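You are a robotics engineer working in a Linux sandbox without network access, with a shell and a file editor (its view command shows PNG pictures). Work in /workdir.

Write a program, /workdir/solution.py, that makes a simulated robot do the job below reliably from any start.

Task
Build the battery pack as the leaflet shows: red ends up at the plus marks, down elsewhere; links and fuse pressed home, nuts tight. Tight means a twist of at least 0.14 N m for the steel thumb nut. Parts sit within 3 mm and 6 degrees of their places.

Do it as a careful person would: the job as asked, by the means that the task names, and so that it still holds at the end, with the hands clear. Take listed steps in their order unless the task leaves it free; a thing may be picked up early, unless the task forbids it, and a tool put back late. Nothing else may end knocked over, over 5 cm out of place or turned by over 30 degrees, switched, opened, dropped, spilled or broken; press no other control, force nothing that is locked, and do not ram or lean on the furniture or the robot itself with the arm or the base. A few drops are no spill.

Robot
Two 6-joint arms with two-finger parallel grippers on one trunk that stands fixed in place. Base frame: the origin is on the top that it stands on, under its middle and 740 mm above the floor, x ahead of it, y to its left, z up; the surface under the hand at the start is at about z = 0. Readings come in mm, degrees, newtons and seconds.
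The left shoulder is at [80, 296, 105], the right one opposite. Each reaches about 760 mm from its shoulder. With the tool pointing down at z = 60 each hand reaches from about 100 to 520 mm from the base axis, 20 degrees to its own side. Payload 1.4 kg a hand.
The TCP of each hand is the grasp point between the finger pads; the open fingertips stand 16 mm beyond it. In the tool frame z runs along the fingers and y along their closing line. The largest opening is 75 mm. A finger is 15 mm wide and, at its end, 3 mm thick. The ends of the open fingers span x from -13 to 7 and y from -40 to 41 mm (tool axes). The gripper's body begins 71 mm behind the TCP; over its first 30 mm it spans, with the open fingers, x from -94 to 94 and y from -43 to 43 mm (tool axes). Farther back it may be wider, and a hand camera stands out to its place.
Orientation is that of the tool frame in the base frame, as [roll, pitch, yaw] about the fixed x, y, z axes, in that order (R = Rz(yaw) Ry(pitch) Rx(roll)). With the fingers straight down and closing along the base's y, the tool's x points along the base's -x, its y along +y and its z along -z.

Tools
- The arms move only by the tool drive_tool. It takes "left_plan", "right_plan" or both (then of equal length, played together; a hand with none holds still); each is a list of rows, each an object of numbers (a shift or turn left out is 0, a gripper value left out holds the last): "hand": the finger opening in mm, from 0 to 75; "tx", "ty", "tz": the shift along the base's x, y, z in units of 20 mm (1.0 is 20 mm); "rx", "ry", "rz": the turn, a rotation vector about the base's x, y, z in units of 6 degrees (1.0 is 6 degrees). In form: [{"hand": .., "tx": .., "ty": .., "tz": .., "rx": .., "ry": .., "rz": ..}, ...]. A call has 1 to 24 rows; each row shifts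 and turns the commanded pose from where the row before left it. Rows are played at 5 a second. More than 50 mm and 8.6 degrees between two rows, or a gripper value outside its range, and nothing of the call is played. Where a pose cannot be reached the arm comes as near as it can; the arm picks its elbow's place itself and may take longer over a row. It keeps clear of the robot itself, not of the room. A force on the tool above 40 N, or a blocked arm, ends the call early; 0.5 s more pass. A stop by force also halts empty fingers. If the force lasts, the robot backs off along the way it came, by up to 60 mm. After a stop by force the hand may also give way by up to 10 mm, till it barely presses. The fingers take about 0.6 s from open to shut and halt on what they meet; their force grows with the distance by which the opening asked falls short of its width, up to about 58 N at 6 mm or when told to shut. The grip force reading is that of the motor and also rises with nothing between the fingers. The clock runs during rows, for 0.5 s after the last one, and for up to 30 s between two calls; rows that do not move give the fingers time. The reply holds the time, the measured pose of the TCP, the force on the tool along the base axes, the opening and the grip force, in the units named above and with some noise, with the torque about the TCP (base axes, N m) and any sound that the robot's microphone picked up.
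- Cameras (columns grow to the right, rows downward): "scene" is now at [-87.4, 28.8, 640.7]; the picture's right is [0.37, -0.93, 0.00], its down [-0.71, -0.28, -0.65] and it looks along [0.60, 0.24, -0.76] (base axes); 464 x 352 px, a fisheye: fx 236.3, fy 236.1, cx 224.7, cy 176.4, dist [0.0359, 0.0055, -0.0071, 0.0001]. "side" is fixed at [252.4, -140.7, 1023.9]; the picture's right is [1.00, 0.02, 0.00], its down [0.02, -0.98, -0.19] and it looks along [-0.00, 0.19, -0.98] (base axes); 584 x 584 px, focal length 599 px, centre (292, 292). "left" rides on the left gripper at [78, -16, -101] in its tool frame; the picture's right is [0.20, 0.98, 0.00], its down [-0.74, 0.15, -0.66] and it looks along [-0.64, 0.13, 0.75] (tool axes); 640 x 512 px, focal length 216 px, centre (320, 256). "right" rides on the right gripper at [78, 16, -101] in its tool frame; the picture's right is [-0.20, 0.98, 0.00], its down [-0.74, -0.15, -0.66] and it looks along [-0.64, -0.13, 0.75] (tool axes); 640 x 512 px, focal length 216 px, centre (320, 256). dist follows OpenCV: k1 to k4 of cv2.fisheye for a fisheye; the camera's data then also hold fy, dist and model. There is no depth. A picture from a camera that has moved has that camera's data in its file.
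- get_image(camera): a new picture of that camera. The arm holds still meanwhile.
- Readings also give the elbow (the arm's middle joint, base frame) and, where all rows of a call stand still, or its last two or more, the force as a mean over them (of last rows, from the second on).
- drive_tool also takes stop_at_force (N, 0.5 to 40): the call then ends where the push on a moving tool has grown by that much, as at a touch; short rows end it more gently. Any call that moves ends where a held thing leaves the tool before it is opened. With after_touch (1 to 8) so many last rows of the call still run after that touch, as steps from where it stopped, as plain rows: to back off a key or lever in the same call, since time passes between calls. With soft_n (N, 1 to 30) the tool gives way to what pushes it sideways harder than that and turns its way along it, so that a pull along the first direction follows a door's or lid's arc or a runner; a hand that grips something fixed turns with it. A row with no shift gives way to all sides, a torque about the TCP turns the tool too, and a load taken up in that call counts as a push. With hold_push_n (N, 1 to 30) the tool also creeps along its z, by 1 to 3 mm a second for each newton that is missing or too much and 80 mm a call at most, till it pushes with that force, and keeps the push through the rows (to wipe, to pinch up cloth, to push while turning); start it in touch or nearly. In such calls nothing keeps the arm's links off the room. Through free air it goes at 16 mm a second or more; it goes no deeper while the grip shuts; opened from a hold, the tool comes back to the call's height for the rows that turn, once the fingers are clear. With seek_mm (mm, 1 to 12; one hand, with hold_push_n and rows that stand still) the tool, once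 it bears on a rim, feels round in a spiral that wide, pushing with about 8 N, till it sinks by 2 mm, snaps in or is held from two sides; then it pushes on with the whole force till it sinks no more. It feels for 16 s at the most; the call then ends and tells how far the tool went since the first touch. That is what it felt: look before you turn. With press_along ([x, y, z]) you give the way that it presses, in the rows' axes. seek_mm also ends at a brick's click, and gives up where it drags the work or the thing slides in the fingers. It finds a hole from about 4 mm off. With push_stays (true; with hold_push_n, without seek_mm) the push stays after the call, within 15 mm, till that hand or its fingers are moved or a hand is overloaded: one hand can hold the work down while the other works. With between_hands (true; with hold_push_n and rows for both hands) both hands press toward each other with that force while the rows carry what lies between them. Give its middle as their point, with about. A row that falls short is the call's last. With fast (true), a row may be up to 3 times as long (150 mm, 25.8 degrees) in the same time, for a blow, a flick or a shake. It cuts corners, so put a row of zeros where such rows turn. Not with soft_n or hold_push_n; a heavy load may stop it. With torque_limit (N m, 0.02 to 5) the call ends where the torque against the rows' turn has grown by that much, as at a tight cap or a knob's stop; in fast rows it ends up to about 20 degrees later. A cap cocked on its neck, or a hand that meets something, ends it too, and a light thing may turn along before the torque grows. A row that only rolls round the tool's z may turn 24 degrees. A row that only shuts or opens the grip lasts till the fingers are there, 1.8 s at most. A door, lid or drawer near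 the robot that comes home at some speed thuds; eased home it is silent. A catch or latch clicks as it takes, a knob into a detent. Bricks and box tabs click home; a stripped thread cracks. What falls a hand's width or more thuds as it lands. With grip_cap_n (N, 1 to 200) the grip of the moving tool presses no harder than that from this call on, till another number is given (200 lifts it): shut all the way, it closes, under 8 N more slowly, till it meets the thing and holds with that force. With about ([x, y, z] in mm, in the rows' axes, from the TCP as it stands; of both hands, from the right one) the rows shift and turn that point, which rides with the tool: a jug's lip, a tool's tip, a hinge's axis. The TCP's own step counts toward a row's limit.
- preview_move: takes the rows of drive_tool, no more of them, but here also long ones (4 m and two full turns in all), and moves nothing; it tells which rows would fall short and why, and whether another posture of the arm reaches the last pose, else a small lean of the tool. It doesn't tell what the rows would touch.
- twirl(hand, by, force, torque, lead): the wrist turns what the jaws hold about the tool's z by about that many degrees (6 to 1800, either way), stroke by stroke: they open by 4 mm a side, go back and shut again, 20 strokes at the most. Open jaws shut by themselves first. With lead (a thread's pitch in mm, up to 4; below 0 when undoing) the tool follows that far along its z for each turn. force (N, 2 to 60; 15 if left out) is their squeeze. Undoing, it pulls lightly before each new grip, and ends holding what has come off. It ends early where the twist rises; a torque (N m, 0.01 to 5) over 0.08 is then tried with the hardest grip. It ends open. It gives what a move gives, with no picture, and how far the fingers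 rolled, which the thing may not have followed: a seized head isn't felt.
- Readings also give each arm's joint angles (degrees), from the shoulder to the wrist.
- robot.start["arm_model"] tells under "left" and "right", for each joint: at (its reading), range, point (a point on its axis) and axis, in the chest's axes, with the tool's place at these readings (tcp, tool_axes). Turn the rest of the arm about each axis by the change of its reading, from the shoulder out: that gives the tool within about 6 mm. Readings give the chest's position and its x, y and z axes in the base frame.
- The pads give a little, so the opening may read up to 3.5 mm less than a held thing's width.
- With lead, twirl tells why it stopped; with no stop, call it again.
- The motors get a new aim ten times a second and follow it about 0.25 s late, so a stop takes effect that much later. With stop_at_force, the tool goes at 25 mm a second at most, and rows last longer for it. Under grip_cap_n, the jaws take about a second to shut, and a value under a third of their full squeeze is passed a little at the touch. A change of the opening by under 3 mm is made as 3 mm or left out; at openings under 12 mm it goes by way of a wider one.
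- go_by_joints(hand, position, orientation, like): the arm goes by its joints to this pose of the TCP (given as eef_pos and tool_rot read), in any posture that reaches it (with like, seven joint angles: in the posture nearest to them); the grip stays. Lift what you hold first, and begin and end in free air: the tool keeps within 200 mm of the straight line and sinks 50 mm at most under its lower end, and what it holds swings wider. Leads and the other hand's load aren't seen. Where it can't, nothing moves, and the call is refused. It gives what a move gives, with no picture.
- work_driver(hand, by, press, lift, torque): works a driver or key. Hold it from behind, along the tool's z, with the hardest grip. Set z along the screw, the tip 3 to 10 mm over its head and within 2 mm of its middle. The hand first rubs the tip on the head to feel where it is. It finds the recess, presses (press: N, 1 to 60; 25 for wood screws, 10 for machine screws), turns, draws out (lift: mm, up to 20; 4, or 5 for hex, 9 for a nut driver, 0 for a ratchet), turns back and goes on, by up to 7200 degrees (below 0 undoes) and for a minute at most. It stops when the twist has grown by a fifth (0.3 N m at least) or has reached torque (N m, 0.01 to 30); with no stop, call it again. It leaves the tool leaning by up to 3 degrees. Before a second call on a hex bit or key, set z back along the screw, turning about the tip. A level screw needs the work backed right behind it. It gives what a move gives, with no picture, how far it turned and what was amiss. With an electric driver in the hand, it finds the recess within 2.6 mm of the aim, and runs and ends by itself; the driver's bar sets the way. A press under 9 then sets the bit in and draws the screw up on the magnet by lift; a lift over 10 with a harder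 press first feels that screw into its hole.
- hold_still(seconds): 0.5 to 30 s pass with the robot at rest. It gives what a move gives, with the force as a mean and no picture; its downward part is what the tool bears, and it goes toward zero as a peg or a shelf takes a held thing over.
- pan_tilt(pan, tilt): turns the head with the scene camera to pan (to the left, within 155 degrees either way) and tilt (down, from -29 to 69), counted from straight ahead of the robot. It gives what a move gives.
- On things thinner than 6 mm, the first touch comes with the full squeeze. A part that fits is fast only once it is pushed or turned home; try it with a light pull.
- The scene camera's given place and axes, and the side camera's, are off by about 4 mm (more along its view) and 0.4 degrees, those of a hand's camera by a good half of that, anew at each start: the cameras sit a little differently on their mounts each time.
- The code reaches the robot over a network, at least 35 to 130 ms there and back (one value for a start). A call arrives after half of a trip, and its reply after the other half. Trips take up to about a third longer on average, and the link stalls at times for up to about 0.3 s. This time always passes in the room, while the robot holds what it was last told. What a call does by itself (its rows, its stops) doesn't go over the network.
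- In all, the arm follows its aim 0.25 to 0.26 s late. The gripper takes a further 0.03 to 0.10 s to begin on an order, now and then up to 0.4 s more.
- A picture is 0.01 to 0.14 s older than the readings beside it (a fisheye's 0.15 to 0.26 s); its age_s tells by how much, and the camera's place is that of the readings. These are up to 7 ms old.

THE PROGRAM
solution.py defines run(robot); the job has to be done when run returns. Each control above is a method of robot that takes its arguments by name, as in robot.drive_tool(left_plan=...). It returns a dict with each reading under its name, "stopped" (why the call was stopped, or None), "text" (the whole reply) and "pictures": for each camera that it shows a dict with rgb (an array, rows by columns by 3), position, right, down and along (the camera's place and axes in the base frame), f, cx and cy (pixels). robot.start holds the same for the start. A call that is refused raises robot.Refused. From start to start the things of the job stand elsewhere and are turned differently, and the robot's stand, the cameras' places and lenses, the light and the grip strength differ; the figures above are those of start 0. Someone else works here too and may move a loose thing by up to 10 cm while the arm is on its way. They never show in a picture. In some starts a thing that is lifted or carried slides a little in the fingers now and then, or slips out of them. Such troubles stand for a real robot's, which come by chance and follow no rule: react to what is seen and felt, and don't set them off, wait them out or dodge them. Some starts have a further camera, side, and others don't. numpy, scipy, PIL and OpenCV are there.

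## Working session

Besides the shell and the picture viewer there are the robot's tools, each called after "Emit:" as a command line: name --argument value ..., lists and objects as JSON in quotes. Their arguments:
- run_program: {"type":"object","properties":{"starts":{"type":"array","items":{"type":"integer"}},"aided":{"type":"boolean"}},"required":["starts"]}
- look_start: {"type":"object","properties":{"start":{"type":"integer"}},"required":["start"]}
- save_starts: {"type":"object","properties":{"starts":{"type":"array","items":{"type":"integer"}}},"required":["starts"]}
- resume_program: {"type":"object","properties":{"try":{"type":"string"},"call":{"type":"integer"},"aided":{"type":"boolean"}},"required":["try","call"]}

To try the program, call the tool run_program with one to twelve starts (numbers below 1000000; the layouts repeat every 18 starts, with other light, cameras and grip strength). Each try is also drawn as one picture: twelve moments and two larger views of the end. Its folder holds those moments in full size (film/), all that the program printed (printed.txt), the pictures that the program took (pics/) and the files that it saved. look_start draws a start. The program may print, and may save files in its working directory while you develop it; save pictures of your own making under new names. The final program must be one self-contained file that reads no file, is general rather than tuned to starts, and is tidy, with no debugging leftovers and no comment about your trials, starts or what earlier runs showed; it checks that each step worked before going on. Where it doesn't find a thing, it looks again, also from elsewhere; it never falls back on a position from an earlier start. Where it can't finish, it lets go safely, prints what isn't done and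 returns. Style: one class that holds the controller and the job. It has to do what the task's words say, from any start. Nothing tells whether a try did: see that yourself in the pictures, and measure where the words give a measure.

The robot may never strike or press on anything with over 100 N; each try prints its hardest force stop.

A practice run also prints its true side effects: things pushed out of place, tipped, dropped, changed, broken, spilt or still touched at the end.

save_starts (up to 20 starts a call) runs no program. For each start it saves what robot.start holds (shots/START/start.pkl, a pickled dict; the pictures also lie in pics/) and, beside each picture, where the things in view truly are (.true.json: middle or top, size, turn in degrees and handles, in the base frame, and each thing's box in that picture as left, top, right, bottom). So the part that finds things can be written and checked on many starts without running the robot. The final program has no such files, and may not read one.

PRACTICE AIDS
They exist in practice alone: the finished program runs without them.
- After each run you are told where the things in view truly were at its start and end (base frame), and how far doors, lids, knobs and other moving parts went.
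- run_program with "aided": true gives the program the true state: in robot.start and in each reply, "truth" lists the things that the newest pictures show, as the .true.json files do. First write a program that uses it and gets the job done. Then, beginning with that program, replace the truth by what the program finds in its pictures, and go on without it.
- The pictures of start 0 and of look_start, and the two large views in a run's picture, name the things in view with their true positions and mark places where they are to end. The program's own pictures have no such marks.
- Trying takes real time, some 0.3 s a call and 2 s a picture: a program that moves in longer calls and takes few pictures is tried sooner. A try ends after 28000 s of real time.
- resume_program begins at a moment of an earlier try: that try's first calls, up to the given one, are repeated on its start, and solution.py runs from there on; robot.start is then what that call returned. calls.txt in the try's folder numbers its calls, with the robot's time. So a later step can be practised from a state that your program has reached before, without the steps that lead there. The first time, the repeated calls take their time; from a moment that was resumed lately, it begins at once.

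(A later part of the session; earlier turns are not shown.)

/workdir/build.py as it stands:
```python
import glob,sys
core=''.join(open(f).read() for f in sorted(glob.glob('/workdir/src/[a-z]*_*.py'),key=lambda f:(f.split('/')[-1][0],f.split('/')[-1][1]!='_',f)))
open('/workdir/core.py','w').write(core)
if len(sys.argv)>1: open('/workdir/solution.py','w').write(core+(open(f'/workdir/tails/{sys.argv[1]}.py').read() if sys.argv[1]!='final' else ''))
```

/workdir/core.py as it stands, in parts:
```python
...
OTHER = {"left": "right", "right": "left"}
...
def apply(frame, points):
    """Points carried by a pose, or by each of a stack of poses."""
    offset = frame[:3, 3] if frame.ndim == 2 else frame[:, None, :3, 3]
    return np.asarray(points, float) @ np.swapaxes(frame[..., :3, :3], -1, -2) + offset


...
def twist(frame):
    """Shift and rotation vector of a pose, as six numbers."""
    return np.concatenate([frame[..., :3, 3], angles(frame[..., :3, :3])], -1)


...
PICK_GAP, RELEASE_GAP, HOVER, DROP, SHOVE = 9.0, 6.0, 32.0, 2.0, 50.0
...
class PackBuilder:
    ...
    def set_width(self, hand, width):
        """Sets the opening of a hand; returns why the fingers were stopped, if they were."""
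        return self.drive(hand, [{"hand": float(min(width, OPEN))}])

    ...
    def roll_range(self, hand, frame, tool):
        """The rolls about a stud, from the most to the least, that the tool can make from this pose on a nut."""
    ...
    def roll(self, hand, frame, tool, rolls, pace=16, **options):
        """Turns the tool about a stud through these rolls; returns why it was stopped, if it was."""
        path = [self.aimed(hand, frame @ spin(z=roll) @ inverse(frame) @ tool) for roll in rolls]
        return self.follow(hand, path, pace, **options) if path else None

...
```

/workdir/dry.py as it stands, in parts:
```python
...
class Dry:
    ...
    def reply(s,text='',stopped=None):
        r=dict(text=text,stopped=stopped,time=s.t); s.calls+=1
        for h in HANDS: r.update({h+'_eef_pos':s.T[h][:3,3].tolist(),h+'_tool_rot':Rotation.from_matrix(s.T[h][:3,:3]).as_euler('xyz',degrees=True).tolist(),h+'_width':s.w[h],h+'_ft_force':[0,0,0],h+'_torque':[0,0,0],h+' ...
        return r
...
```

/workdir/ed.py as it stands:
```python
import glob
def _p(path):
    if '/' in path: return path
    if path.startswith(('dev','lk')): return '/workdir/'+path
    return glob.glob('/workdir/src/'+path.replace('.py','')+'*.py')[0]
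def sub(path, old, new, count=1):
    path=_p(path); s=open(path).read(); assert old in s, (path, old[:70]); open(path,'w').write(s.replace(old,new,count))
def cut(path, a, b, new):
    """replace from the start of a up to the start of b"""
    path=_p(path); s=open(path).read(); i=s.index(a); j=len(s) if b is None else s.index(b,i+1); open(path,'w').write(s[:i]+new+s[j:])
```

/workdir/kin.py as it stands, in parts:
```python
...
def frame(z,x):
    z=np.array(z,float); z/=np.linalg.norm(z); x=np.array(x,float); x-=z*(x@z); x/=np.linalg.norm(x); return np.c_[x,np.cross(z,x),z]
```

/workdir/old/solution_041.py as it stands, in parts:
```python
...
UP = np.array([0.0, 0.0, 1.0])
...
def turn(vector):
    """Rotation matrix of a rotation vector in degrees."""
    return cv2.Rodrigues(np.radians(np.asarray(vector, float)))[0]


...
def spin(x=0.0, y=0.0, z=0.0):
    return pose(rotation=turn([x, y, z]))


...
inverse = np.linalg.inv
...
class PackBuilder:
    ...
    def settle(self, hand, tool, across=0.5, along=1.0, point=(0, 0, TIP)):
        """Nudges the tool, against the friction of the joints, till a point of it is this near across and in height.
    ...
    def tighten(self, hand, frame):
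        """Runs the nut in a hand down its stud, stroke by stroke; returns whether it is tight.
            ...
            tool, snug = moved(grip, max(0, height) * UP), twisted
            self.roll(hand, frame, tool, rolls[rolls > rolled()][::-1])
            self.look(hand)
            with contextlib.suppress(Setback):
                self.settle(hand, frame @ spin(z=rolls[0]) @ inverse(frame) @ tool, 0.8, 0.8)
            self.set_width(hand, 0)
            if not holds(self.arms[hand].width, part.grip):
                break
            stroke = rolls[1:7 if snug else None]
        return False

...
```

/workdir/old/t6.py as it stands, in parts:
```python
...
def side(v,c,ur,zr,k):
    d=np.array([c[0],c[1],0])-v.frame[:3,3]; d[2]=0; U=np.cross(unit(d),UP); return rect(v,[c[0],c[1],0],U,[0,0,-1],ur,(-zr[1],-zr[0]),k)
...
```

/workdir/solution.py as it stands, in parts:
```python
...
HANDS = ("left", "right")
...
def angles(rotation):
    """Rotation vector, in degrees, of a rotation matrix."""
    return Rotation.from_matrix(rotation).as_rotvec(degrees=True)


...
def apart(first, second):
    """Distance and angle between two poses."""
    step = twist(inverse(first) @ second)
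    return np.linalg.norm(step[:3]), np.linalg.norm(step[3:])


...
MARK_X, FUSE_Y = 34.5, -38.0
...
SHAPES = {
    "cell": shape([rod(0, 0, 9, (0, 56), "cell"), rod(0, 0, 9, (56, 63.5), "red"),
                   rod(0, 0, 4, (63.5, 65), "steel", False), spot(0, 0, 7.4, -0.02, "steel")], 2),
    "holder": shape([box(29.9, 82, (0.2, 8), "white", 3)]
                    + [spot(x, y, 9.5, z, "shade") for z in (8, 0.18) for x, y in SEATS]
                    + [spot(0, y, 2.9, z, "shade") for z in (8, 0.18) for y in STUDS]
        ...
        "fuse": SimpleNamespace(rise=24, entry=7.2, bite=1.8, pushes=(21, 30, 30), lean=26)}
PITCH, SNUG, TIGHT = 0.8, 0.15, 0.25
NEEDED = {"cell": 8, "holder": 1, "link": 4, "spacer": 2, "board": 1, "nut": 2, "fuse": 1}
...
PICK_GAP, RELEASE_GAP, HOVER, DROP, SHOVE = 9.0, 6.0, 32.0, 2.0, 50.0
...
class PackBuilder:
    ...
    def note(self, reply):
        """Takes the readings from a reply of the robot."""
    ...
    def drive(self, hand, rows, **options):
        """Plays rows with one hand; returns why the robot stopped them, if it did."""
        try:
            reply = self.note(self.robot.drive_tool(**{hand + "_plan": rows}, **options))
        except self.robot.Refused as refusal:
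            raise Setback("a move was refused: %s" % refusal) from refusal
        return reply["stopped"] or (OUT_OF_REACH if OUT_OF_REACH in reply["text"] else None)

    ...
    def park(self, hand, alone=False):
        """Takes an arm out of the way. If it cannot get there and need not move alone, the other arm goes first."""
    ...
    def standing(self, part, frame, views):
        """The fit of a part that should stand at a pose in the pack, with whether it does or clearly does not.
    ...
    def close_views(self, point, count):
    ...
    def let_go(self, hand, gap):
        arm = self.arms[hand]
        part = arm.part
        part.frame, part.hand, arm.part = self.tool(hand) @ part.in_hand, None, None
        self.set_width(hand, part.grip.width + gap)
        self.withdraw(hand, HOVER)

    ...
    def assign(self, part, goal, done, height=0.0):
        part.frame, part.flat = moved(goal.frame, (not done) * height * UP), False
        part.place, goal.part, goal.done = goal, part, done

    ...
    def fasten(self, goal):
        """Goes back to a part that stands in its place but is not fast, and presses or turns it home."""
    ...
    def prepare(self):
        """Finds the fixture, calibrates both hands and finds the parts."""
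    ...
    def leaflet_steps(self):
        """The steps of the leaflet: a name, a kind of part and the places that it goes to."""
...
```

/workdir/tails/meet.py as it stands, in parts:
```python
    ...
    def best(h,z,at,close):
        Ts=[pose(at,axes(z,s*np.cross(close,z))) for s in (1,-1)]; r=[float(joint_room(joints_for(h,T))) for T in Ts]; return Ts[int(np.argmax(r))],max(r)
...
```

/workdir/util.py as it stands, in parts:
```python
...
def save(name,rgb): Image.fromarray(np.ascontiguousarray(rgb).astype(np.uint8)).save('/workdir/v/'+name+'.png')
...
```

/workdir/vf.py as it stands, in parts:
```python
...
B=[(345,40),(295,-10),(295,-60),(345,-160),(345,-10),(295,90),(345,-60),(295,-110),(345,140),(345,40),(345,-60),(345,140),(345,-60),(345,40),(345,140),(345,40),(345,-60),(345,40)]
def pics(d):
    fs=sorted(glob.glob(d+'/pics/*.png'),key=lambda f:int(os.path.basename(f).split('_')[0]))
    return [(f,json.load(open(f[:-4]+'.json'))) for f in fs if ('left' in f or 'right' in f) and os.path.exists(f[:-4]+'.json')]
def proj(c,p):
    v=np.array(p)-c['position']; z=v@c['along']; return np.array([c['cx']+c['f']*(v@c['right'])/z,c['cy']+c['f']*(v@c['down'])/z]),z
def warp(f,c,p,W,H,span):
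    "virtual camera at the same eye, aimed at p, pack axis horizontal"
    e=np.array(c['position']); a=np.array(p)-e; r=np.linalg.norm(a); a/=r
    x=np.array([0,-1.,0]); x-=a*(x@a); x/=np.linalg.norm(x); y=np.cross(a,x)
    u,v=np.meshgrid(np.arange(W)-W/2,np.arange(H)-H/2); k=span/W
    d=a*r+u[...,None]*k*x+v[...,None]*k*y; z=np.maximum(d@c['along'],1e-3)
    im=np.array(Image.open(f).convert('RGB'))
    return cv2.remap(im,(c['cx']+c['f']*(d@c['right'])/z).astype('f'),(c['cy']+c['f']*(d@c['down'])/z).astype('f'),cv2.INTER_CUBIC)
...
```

View /workdir/v/one.png

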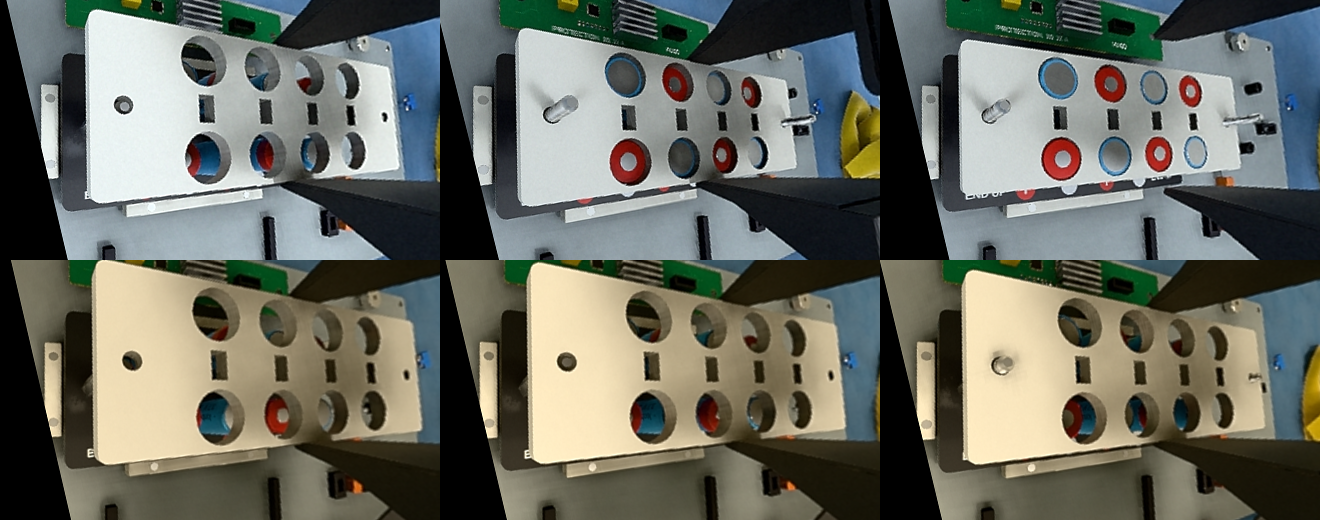

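```bash
cd /workdir && cmp solution.py old/solution_041.py && cat > tails/twist.py <<'E'


class Checker(PackBuilder):
    def leave(self, hand, frame, goal):
        tool = self.tool(hand)
        def state(tag):
            r = self.note(self.robot.hold_still(seconds=1))
            t = self.robot.get_image(camera=hand).get("truth", [])
            t = t if isinstance(t, list) else t.get("things", t)
            print(hand, tag, 'roll %.1f' % angles(self.tool(hand)[:3, :3] @ tool[:3, :3].T)[2], 'T', r[hand + "_torque"],
                  [[v for k, v in x.items() if k.startswith(("mid", "turn"))] for x in t if "nut" in str(x.get("name", x))])
        state(0)
        for k in range(1, 9):
            self.drive(hand, [{"rz": -0.125}] * 2)
            state(-1.5 * k)
        self.let_go(hand, RELEASE_GAP)


def run(robot):
    robot.start["pictures"] = {hand: robot.get_image(camera=hand)["pictures"][hand] for hand in HANDS}
    b = Checker(robot)
    stages = b.leaflet_steps()
    for stage in stages:
        for goal in stage.goals:
            part = SimpleNamespace(kind=stage.kind, form=SHAPES[stage.kind], frame=goal.frame, flat=False, doubtful=False,
                                   rechecked=True, hand=None, place=None, regrips=0, slid=False, misjudged=False)
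            b.parts.append(part)
            b.assign(part, goal, True)
    b.prepare()
    for goal in stages[-2].goals:
        for _ in range(3):
            try:
                b.fasten(goal)
                break
            except Setback as e:
                print(e)
    views = b.close_views((0, FUSE_Y, 110), 3)
    fuse = b.parts[-1]
    found = b.standing(fuse, fuse.frame, views)
    print('fuse', found.right, (found.frame - fuse.frame)[:3, 3].round(1), round(apart(found.frame, fuse.frame)[1], 1))
    for hand in HANDS:
        b.park(hand)
E
python build.py twist && tail -2 runs/042_start195/calls.txt && python - <<'E'
import sys,glob,numpy as np,cv2,json
from PIL import Image
exec(open('vf.py').read().split("out=[]")[0])
n=193;d=f'runs/042_start{n}'; b=np.r_[B[n%18],0.]; P=pics(d); best=None
pts=[b+(x,y,82) for x in (-18,18) for y in (-56,-28,0,28,56)]
mid=[b+(x,y,88) for x in (-9,9) for y in (-42,-14,14,42)]
for i in range(int(len(P)*.25),int(len(P)*.65)):
    f,c=P[i]; at=np.array([np.r_[proj(c,p)] for p in pts+mid])
    if (at[:,2]<30).any() or (at[:,:2]<2).any() or (at[:,:2]>(637,509)).any(): continue
    im=np.array(Image.open(f).convert('RGB')).astype(float); col=im[at[:,1].astype(int),at[:,0].astype(int)]
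    w=np.array(c['position'])-b-(0,0,82); r=np.linalg.norm(w)
    q=(col[:10].min(1)>110).sum()-((col[10:,0]>2.2*col[10:,2])&(col[10:,1]>1.5*col[10:,2])).sum()+4*w[2]/r-r/300
    if best is None or q>best[0]: best=(q,i)
Image.fromarray(np.hstack([warp(*P[best[1]+k],b+(0,0,62),440,260,250) for k in (12,14,16)])).save('v/one.png')
print(open(glob.glob('shots/*/pics/*side.true.json')[0]).read()[:400])
E
```

```text
1255 1767.3 s drive_tool
1256 1771.9 s drive_tool
{"time_s": 0.0, "things": [{"name": "light blue lithium cell", "centre": [224.0, 8.0, 43.0], "size": [18.0, 18.0, 65.0], "yaw": -4.0, "tilt": 0, "foot_top_z": [10.0, 75.0], "box": [274, 401, 288, 424]}, {"name": "light blue lithium cell", "centre": [312.0, 23.0, 43.0], "size": [18.0, 18.0, 65.0], "yaw": 38.0, "tilt": 0, "foot_top_z": [10.0, 75.0], "box": [208, 390, 226, 412]}, {"name": "light blue
```

View /workdir/v/one.png

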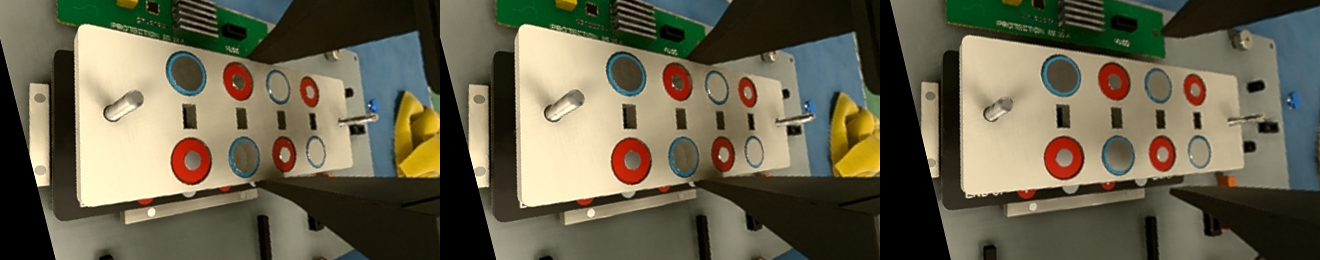

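```bash
cd /workdir && python - <<'E'
s=open('tails/twist.py').read()
s=s.replace('''[[v for k, v in x.items() if k.startswith(("mid", "turn"))] for x in t if "nut" in str(x.get("name", x))]''','''[(x["name"][-5:], x.get("centre"), x.get("yaw")) for x in t if "nut" in x["name"] or "board" in x["name"]]''')
s=s.replace('''        for k in range(1, 9):
            self.drive(hand, [{"rz": -0.125}] * 2)
            state(-1.5 * k)''','''        for k in range(1, 13):
            self.drive(hand, [{"rz": -0.125}] * 2)
            if abs(state(-1.5 * k)) > 0.3:
                break''').replace('''        state(0)''','''            return r[hand + "_torque"][2]
        state(0)''')
open('tails/twist.py','w').write(s)
E
python build.py twist && python -c "import solution"
```

```text
(no output)
```

Emit:
resume_program --try "042_start195" --call 1256 --aided true

```text
start 195: the program ran to its end; ended at 1946 s after 123 calls; force stops 0; side effects: none; picture: runs/043_start195/film.png
truly, at the start (base frame, mm): light blue lithium cell middle [170.0, 212.0, 9.0], turned -90.0 degrees; light blue lithium cell middle [296.0, 297.0, 43.0], turned -80.0 degrees; light blue lithium cell middle [443.0, 283.0, 43.0], turned -126.0 degrees; light blue lithium cell middle [366.0, 324.0, 33.0], turned 139.0 degrees; light blue lithium cell middle [358.0, 267.0, 43.0], turned -90.0 degrees; light blue lithium cell middle [473.0, 2.0, 33.0], turned -73.0 degrees; light blue lithium cell middle [444.0, 237.0, 43.0], turned 81.0 degrees; light blue lithium cell middle [441.0, 193.0, 43.0], turned -140.0 degrees; white cell holder middle [253.0, 40.0, 22.0], turned -90.0 degrees; black spacer middle [431.0, -122.0, 17.0], turned 49.0 degrees; black spacer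 middle [403.0, 174.0, 17.0], turned -131.0 degrees; protection board middle [425.0, 40.0, 25.0], turned -90.0 degrees; orange link middle [164.0, -170.0, 7.0], turned -120.0 degrees; orange link middle [329.0, -271.0, 7.0], turned -5.0 degrees; orange link middle [280.0, -140.0, 17.0], turned -173.0 degrees; orange link middle [211.0, -249.0, 12.0], turned -116.0 degrees
truly, at the end (base frame, mm): light blue lithium cell middle [363.0, 25.0, 50.0], turned -132.0 degrees; light blue lithium cell middle [327.0, 26.0, 50.0], turned -125.0 degrees; light blue lithium cell middle [327.0, 54.0, 50.0], turned -174.0 degrees; light blue lithium cell middle [326.0, -2.0, 50.0], turned -51.0 degrees; light blue lithium cell middle [328.0, 82.0, 50.0], turned -106.0 degrees; light blue lithium cell middle [364.0, 81.0, 50.0], turned -33.0 degrees; light blue lithium cell middle [363.0, 53.0, 50.0], turned 51.0 degrees; light blue lithium cell middle [362.0, -2.0, 50.0], turned -170.0 degrees; white cell holder middle [345.0, 40.0, 78.0], turned -91.0 degrees; black spacer middle [344.0, -32.0, 89.0], turned 63.0 degrees; black spacer middle [346.0, 111.0, 89.0], turned -147.0 degrees; protection board middle [345.0, 39.0, 103.0], turned -91.0 degrees; orange link middle [344.0, -2.0, 84.0], turned 90.0 degrees; orange link middle [345.0, 82.0, 84.0], turned -90.0 degrees; orange link middle [345.0, 54.0, 84.0], turned -90.0 degrees; orange link middle [345.0, 26.0, 84.0], turned -91.0 degrees
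left 0 roll 0.0 T [0.01, 0.01, 0.02] [('board', [345.0, 39.0, 103.0], -91.0)]
left -1.5 roll -0.1 T [0.02, 0.03, 0.12] [('board', [345.0, 39.0, 103.0], -91.0)]
left -3.0 roll -0.9 T [0.05, -0.03, 0.22] [('board', [345.0, 39.0, 103.0], -91.0)]
left -4.5 roll -2.6 T [0.04, -0.15, 0.26] [('board', [345.0, 39.0, 103.0], -91.0)]
left -6.0 roll -3.9 T [0.07, -0.13, 0.29] [('board', [345.0, 39.0, 103.0], -91.0)]
left -7.5 roll -5.3 T [0.05, -0.08, 0.32] [('board', [345.0, 39.0, 103.0], -91.0)]
right 0 roll 0.0 T [0.02, -0.03, -0.01] [('board', [345.0, 39.0, 103.0], -91.0)]
right -1.5 roll -0.1 T [0.07, -0.02, 0.16] [('board', [345.0, 39.0, 103.0], -91.0)]
right -3.0 roll -1.0 T [0.07, 0.02, 0.25] [('board', [345.0, 39.0, 103.0], -91.0)]
right -4.5 roll -2.5 T [0.06, 0.06, 0.26] [('board', [345.0, 39.0, 103.0], -91.0)]
right -6.0 roll -4.0 T [0.14, 0.03, 0.25] [('board', [345.0, 39.0, 103.0], -91.0)]
right -7.5 roll -5.2 T [0.08, 0.03, 0.27] [('board', [345.0, 39.0, 103.0], -91.0)]
right -9.0 roll -7.0 T [0.23, 0.01, 0.3] [('board', [345.0, 39.0, 103.0], -91.0)]
right -10.5 roll -8.2 T [0.19, 0.03, 0.27] [('board', [345.0, 39.0, 103.0], -91.0)]
right -12.0 roll -9.6 T [0.19, -0.01, 0.32] [('board', [345.0, 39.0, 103.0], -91.0)]
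fuse True [-0.3 -0.2  0.4] 0.3
```

```bash
cd /workdir && python - <<'E'
s=open('tails/twist.py').read()
a=s.index('        def state(tag)'); z=s.index('        self.let_go')
s=s[:a]+'''        self.note(self.robot.pan_tilt(pan=120, tilt=0)); self.robot.get_image(camera="scene"); self.robot.get_image(camera=OTHER[hand])
        part = self.arms[hand].part
        rolls = self.roll_range(hand, frame, tool)
        def sweep(tag, values, limit=9):
            out = []
            for value in values:
                stopped = self.roll(hand, frame, tool, [value], 4)
                r = self.note(self.robot.hold_still(seconds=0.6))
                t = self.robot.get_image(camera=hand).get("truth", [])
                yaw = [x.get("yaw") for x in t if "nut" in x["name"] and abs(x["centre"][1] - apply(self.world, frame[:3, 3])[1]) < 30]
                out.append('%.0f/%s/%.2f%s' % (angles(self.tool(hand)[:3, :3] @ tool[:3, :3].T)[2], '%.0f' % yaw[0] if yaw else '?%d' % len(t), r[hand + "_torque"][2], stopped or ''))
                if abs(r[hand + "_torque"][2]) > limit:
                    break
            print(hand, tag, ' '.join(out))
        print('range', rolls[0], rolls[-1])
        top = min(rolls[0], 72)
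        self.set_width(hand, part.grip.width + PICK_GAP)
        sweep('free', [4, 8, 12, 16, 12, 8, 4, 0])
        self.set_width(hand, 0)
        sweep('undo', np.arange(6, top + 1, 6))
        sweep('do', np.arange(top - 6, max(rolls[-1], -48) - 1, -6), 0.5)
'''+s[z:]
s=s.replace('''class Checker(PackBuilder):
''','''class Checker(PackBuilder):
    def note(self, reply):
        if "heard" in reply["text"]:
            print([line for line in reply["text"].splitlines() if "heard" in line])
        return super().note(reply)

''')
open('tails/twist.py','w').write(s)
E
python build.py twist && python -c "import solution"
```

```text
(no output)
```

Emit:
resume_program --try "042_start195" --call 1256 --aided true

```text
start 195: the program ran to its end; ended at 2115 s after 322 calls; force stops 0; side effects: none; picture: runs/044_start195/film.png
truly, at the start (base frame, mm): light blue lithium cell middle [170.0, 212.0, 9.0], turned -90.0 degrees; light blue lithium cell middle [296.0, 297.0, 43.0], turned -80.0 degrees; light blue lithium cell middle [443.0, 283.0, 43.0], turned -126.0 degrees; light blue lithium cell middle [366.0, 324.0, 33.0], turned 139.0 degrees; light blue lithium cell middle [358.0, 267.0, 43.0], turned -90.0 degrees; light blue lithium cell middle [473.0, 2.0, 33.0], turned -73.0 degrees; light blue lithium cell middle [444.0, 237.0, 43.0], turned 81.0 degrees; light blue lithium cell middle [441.0, 193.0, 43.0], turned -140.0 degrees; white cell holder middle [253.0, 40.0, 22.0], turned -90.0 degrees; black spacer middle [431.0, -122.0, 17.0], turned 49.0 degrees; black spacer middle [403.0, 174.0, 17.0], turned -131.0 degrees; protection board middle [425.0, 40.0, 25.0], turned -90.0 degrees; orange link middle [164.0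, -170.0, 7.0], turned -120.0 degrees; orange link middle [329.0, -271.0, 7.0], turned -5.0 degrees; orange link middle [280.0, -140.0, 17.0], turned -173.0 degrees; orange link middle [211.0, -249.0, 12.0], turned -116.0 degrees
truly, at the end (base frame, mm): light blue lithium cell middle [327.0, 26.0, 50.0], turned -125.0 degrees; light blue lithium cell middle [327.0, 54.0, 50.0], turned -174.0 degrees; light blue lithium cell middle [326.0, -1.0, 50.0], turned -51.0 degrees; light blue lithium cell middle [328.0, 82.0, 50.0], turned -106.0 degrees; white cell holder middle [345.0, 40.0, 78.0], turned -91.0 degrees; protection board middle [345.0, 40.0, 103.0], turned -91.0 degrees; orange link middle [344.0, -2.0, 84.0], turned 90.0 degrees; orange link middle [345.0, 82.0, 84.0], turned -90.0 degrees; orange link middle [345.0, 54.0, 84.0], turned -90.0 degrees; orange link middle [345.0, 26.0, 84.0], turned -91.0 degrees; steel thumb nut middle [346.0, 112.0, 105.0], turned 88.0 degrees; steel thumb nut middle [344.0, -32.0, 105.0], turned -122.0 degrees; blue fuse middle [345.0, 2.0, 108.0], turned 90.0 degrees; yellow cloth middle [327.0, -408.0, 23.0], its own corners [[420.0, -398.0, 1.0], [381.0, -461.0, 1.0], [272.0, -449.0, 1.0], [297.0, -312.0, 10.0]], 22% lying open; servo box middle [235.0, -660.0, 17.0], turned -87.0 degrees; battery fixture board middle [335.0, 40.0, 11.0], turned -90.0 degrees
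range 135.0 -90.0
left free 4/128/0.00 8/128/-0.09 12/128/-0.02 16/128/-0.02 13/128/0.02 8/128/0.03 4/128/0.04 0/128/0.05
left undo 5/128/-0.03 11/131/-0.19 18/138/-0.17 25/145/-0.11 30/150/-0.10 36/156/-0.07 42/162/-0.07 48/168/-0.06 54/174/-0.07 60/180/-0.05 66/-174/-0.06 72/-168/-0.02
left do 67/-173/0.05 60/180/0.06 54/174/0.02 48/168/0.07 42/162/0.08 36/156/0.11 30/150/0.08 24/145/0.11 18/139/0.16 12/133/0.26 6/127/0.27 0/122/0.30 -6/116/0.37 -12/110/0.35 -18/104/0.44 -24/99/0.47 -30/93/0.49 -35/88/0.53
range 142.5 -82.5
right free 3/-98/-0.01 8/-98/-0.05 12/-98/-0.02 16/-98/-0.02 13/-98/0.03 8/-98/0.00 4/-98/0.05 -0/-98/0.00
right undo 4/-94/-0.19 12/-87/-0.12 18/-81/-0.13 24/-75/-0.08 30/-69/-0.11 36/-63/-0.09 42/-57/-0.06 48/-51/-0.07 54/-45/-0.08 60/-40/-0.06 66/-33/-0.06 72/-28/-0.05
right do 67/-32/0.05 60/-39/0.04 54/-45/0.05 48/-51/0.07 42/-57/0.04 36/-63/0.07 29/-70/0.13 25/-75/0.12 18/-81/0.14 12/-87/0.24 6/-93/0.19 0/-99/0.22 -5/-104/0.31 -12/-108/0.32 -19/-109/0.23 -24/-109/0.11 -31/-109/0.05 -34/-109/0.31 -42/-116/0.41 -48/-122/0.45
fuse True [-0.1 -0.2  0.2] 0.3
```

```bash
cd /workdir
cp tails/twist.py tails/twist1.py && python - <<'E'
import sys; sys.path.insert(0,'/workdir')
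from ed import *
sub('e4_','stroke = rolls[1:7 if snug else None]','stroke = rolls[1:9 if snug else None]')
s=open('tails/twist.py').read()
a=s.index('        part = self.arms[hand].part'); z=s.index('        self.let_go')
s=s[:a]+'''        global TIGHT
        part = self.arms[hand].part
        grip = frame @ part.grip.usual
        rolls = self.roll_range(hand, frame, grip)
        def yaw():
            t = self.robot.get_image(camera=hand).get("truth", [])
            return [x.get("yaw") for x in t if "nut" in x["name"] and abs(x["centre"][1] - apply(self.world, frame[:3, 3])[1]) < 30]
        def rolled():
            return rolls.mean() + angles(self.tool(hand)[:3, :3] @ (turn(rolls.mean() * UP) @ grip[:3, :3]).T)[2]
        def regrip(at):
            self.set_width(hand, part.grip.width + PICK_GAP)
            self.roll(hand, frame, grip, list(np.linspace(rolled(), at, int(abs(rolled() - at) / 7.5) + 2)[1:]))
            self.settle(hand, frame @ spin(z=at) @ inverse(frame) @ grip, 0.8, 0.8)
            self.set_width(hand, 0)
        out = []
        for TIGHT in (0.25, 0.25, 0.25, 0.31, 0.31, 0.31, 0.31) + ((0.6, 0.9) if hand == "right" else ()):
            if TIGHT < 0.5:
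                regrip(-75)
                self.roll(hand, frame, grip, list(np.arange(-67.5, 1, 7.5)))
            t0 = self.robot.hold_still(seconds=0.5)["time"]
            ok = self.tighten(hand, frame)
            out.append('%s:%s %s %.0fs' % (TIGHT, ok, yaw(), self.robot.hold_still(seconds=0.5)["time"] - t0))
        print(hand, out)
'''+s[z:]
s=s[:s.index("    views = b.close_views")]+"    for hand in HANDS:\n        b.park(hand)\n"
open('tails/twist.py','w').write(s)
E
python build.py twist && python -c "import solution"
```

```text
(no output)
```

Emit:
resume_program --try "042_start195" --call 1256 --aided true

```text
start 195: the program ran to its end; ended at 2539 s after 432 calls; force stops 0; side effects: none; picture: runs/045_start195/film.png
truly, at the start (base frame, mm): light blue lithium cell middle [170.0, 212.0, 9.0], turned -90.0 degrees; light blue lithium cell middle [296.0, 297.0, 43.0], turned -80.0 degrees; light blue lithium cell middle [443.0, 283.0, 43.0], turned -126.0 degrees; light blue lithium cell middle [366.0, 324.0, 33.0], turned 139.0 degrees; light blue lithium cell middle [358.0, 267.0, 43.0], turned -90.0 degrees; light blue lithium cell middle [473.0, 2.0, 33.0], turned -73.0 degrees; light blue lithium cell middle [444.0, 237.0, 43.0], turned 81.0 degrees; light blue lithium cell middle [441.0, 193.0, 43.0], turned -140.0 degrees; white cell holder middle [253.0, 40.0, 22.0], turned -90.0 degrees; black spacer middle [431.0, -122.0, 17.0], turned 49.0 degrees; black spacer middle [403.0, 174.0, 17.0], turned -131.0 degrees; protection board middle [425.0, 40.0, 25.0], turned -90.0 degrees; orange link middle [164.0, -170.0, 7.0], turned -120.0 degrees; orange link middle [329.0, -271.0, 7.0], turned -5.0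 degrees; orange link middle [280.0, -140.0, 17.0], turned -173.0 degrees; orange link middle [211.0, -249.0, 12.0], turned -116.0 degrees
truly, at the end (base frame, mm): light blue lithium cell middle [327.0, 26.0, 50.0], turned -125.0 degrees; light blue lithium cell middle [327.0, 54.0, 50.0], turned -174.0 degrees; light blue lithium cell middle [326.0, -1.0, 50.0], turned -50.0 degrees; light blue lithium cell middle [327.0, 82.0, 50.0], turned -106.0 degrees; white cell holder middle [345.0, 40.0, 78.0], turned -91.0 degrees; protection board middle [345.0, 39.0, 103.0], turned -91.0 degrees; orange link middle [344.0, -2.0, 84.0], turned 90.0 degrees; orange link middle [345.0, 82.0, 84.0], turned -90.0 degrees; orange link middle [345.0, 54.0, 84.0], turned -90.0 degrees; orange link middle [345.0, 26.0, 84.0], turned -91.0 degrees; steel thumb nut middle [346.0, 112.0, 105.0], turned 121.0 degrees; steel thumb nut middle [344.0, -32.0, 105.0], turned -154.0 degrees; blue fuse middle [345.0, 1.0, 108.0], turned 90.0 degrees; yellow cloth middle [327.0, -408.0, 23.0], its own corners [[420.0, -398.0, 1.0], [381.0, -461.0, 1.0], [272.0, -449.0, 1.0], [297.0, -312.0, 10.0]], 22% lying open; servo box middle [235.0, -660.0, 17.0], turned -87.0 degrees; battery fixture board middle [335.0, 40.0, 11.0], turned -90.0 degrees
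left ['0.25:True [125.0] 21s', '0.25:True [125.0] 20s', '0.25:True [126.0] 20s', '0.31:True [120.0] 22s', '0.31:True [120.0] 20s', '0.31:True [109.0] 44s', '0.31:True [120.0] 16s']
right ['0.25:True [] 23s', '0.25:True [] 24s', '0.25:True [] 22s', '0.31:True [-106.0] 25s', '0.31:True [-108.0] 27s', '0.31:True [-103.0] 24s', '0.31:True [-104.0] 27s', '0.6:True [] 37s', '0.9:True [-154.0] 78s']
```

```bash
cd /workdir && python - <<'E'
import sys; sys.path.insert(0,'/workdir')
from ed import *
sub('b2_','PITCH, SNUG, TIGHT = 0.8, 0.15, 0.25','PITCH, SNUG, TIGHT = 0.8, 0.15, 0.3')
E
python build.py final && diff solution.py old/solution_041.py; python -c "import solution"
```

```text
493c493
< PITCH, SNUG, TIGHT = 0.8, 0.15, 0.3
---
> PITCH, SNUG, TIGHT = 0.8, 0.15, 0.25
2690c2690
<             stroke = rolls[1:9 if snug else None]
---
>             stroke = rolls[1:7 if snug else None]
```

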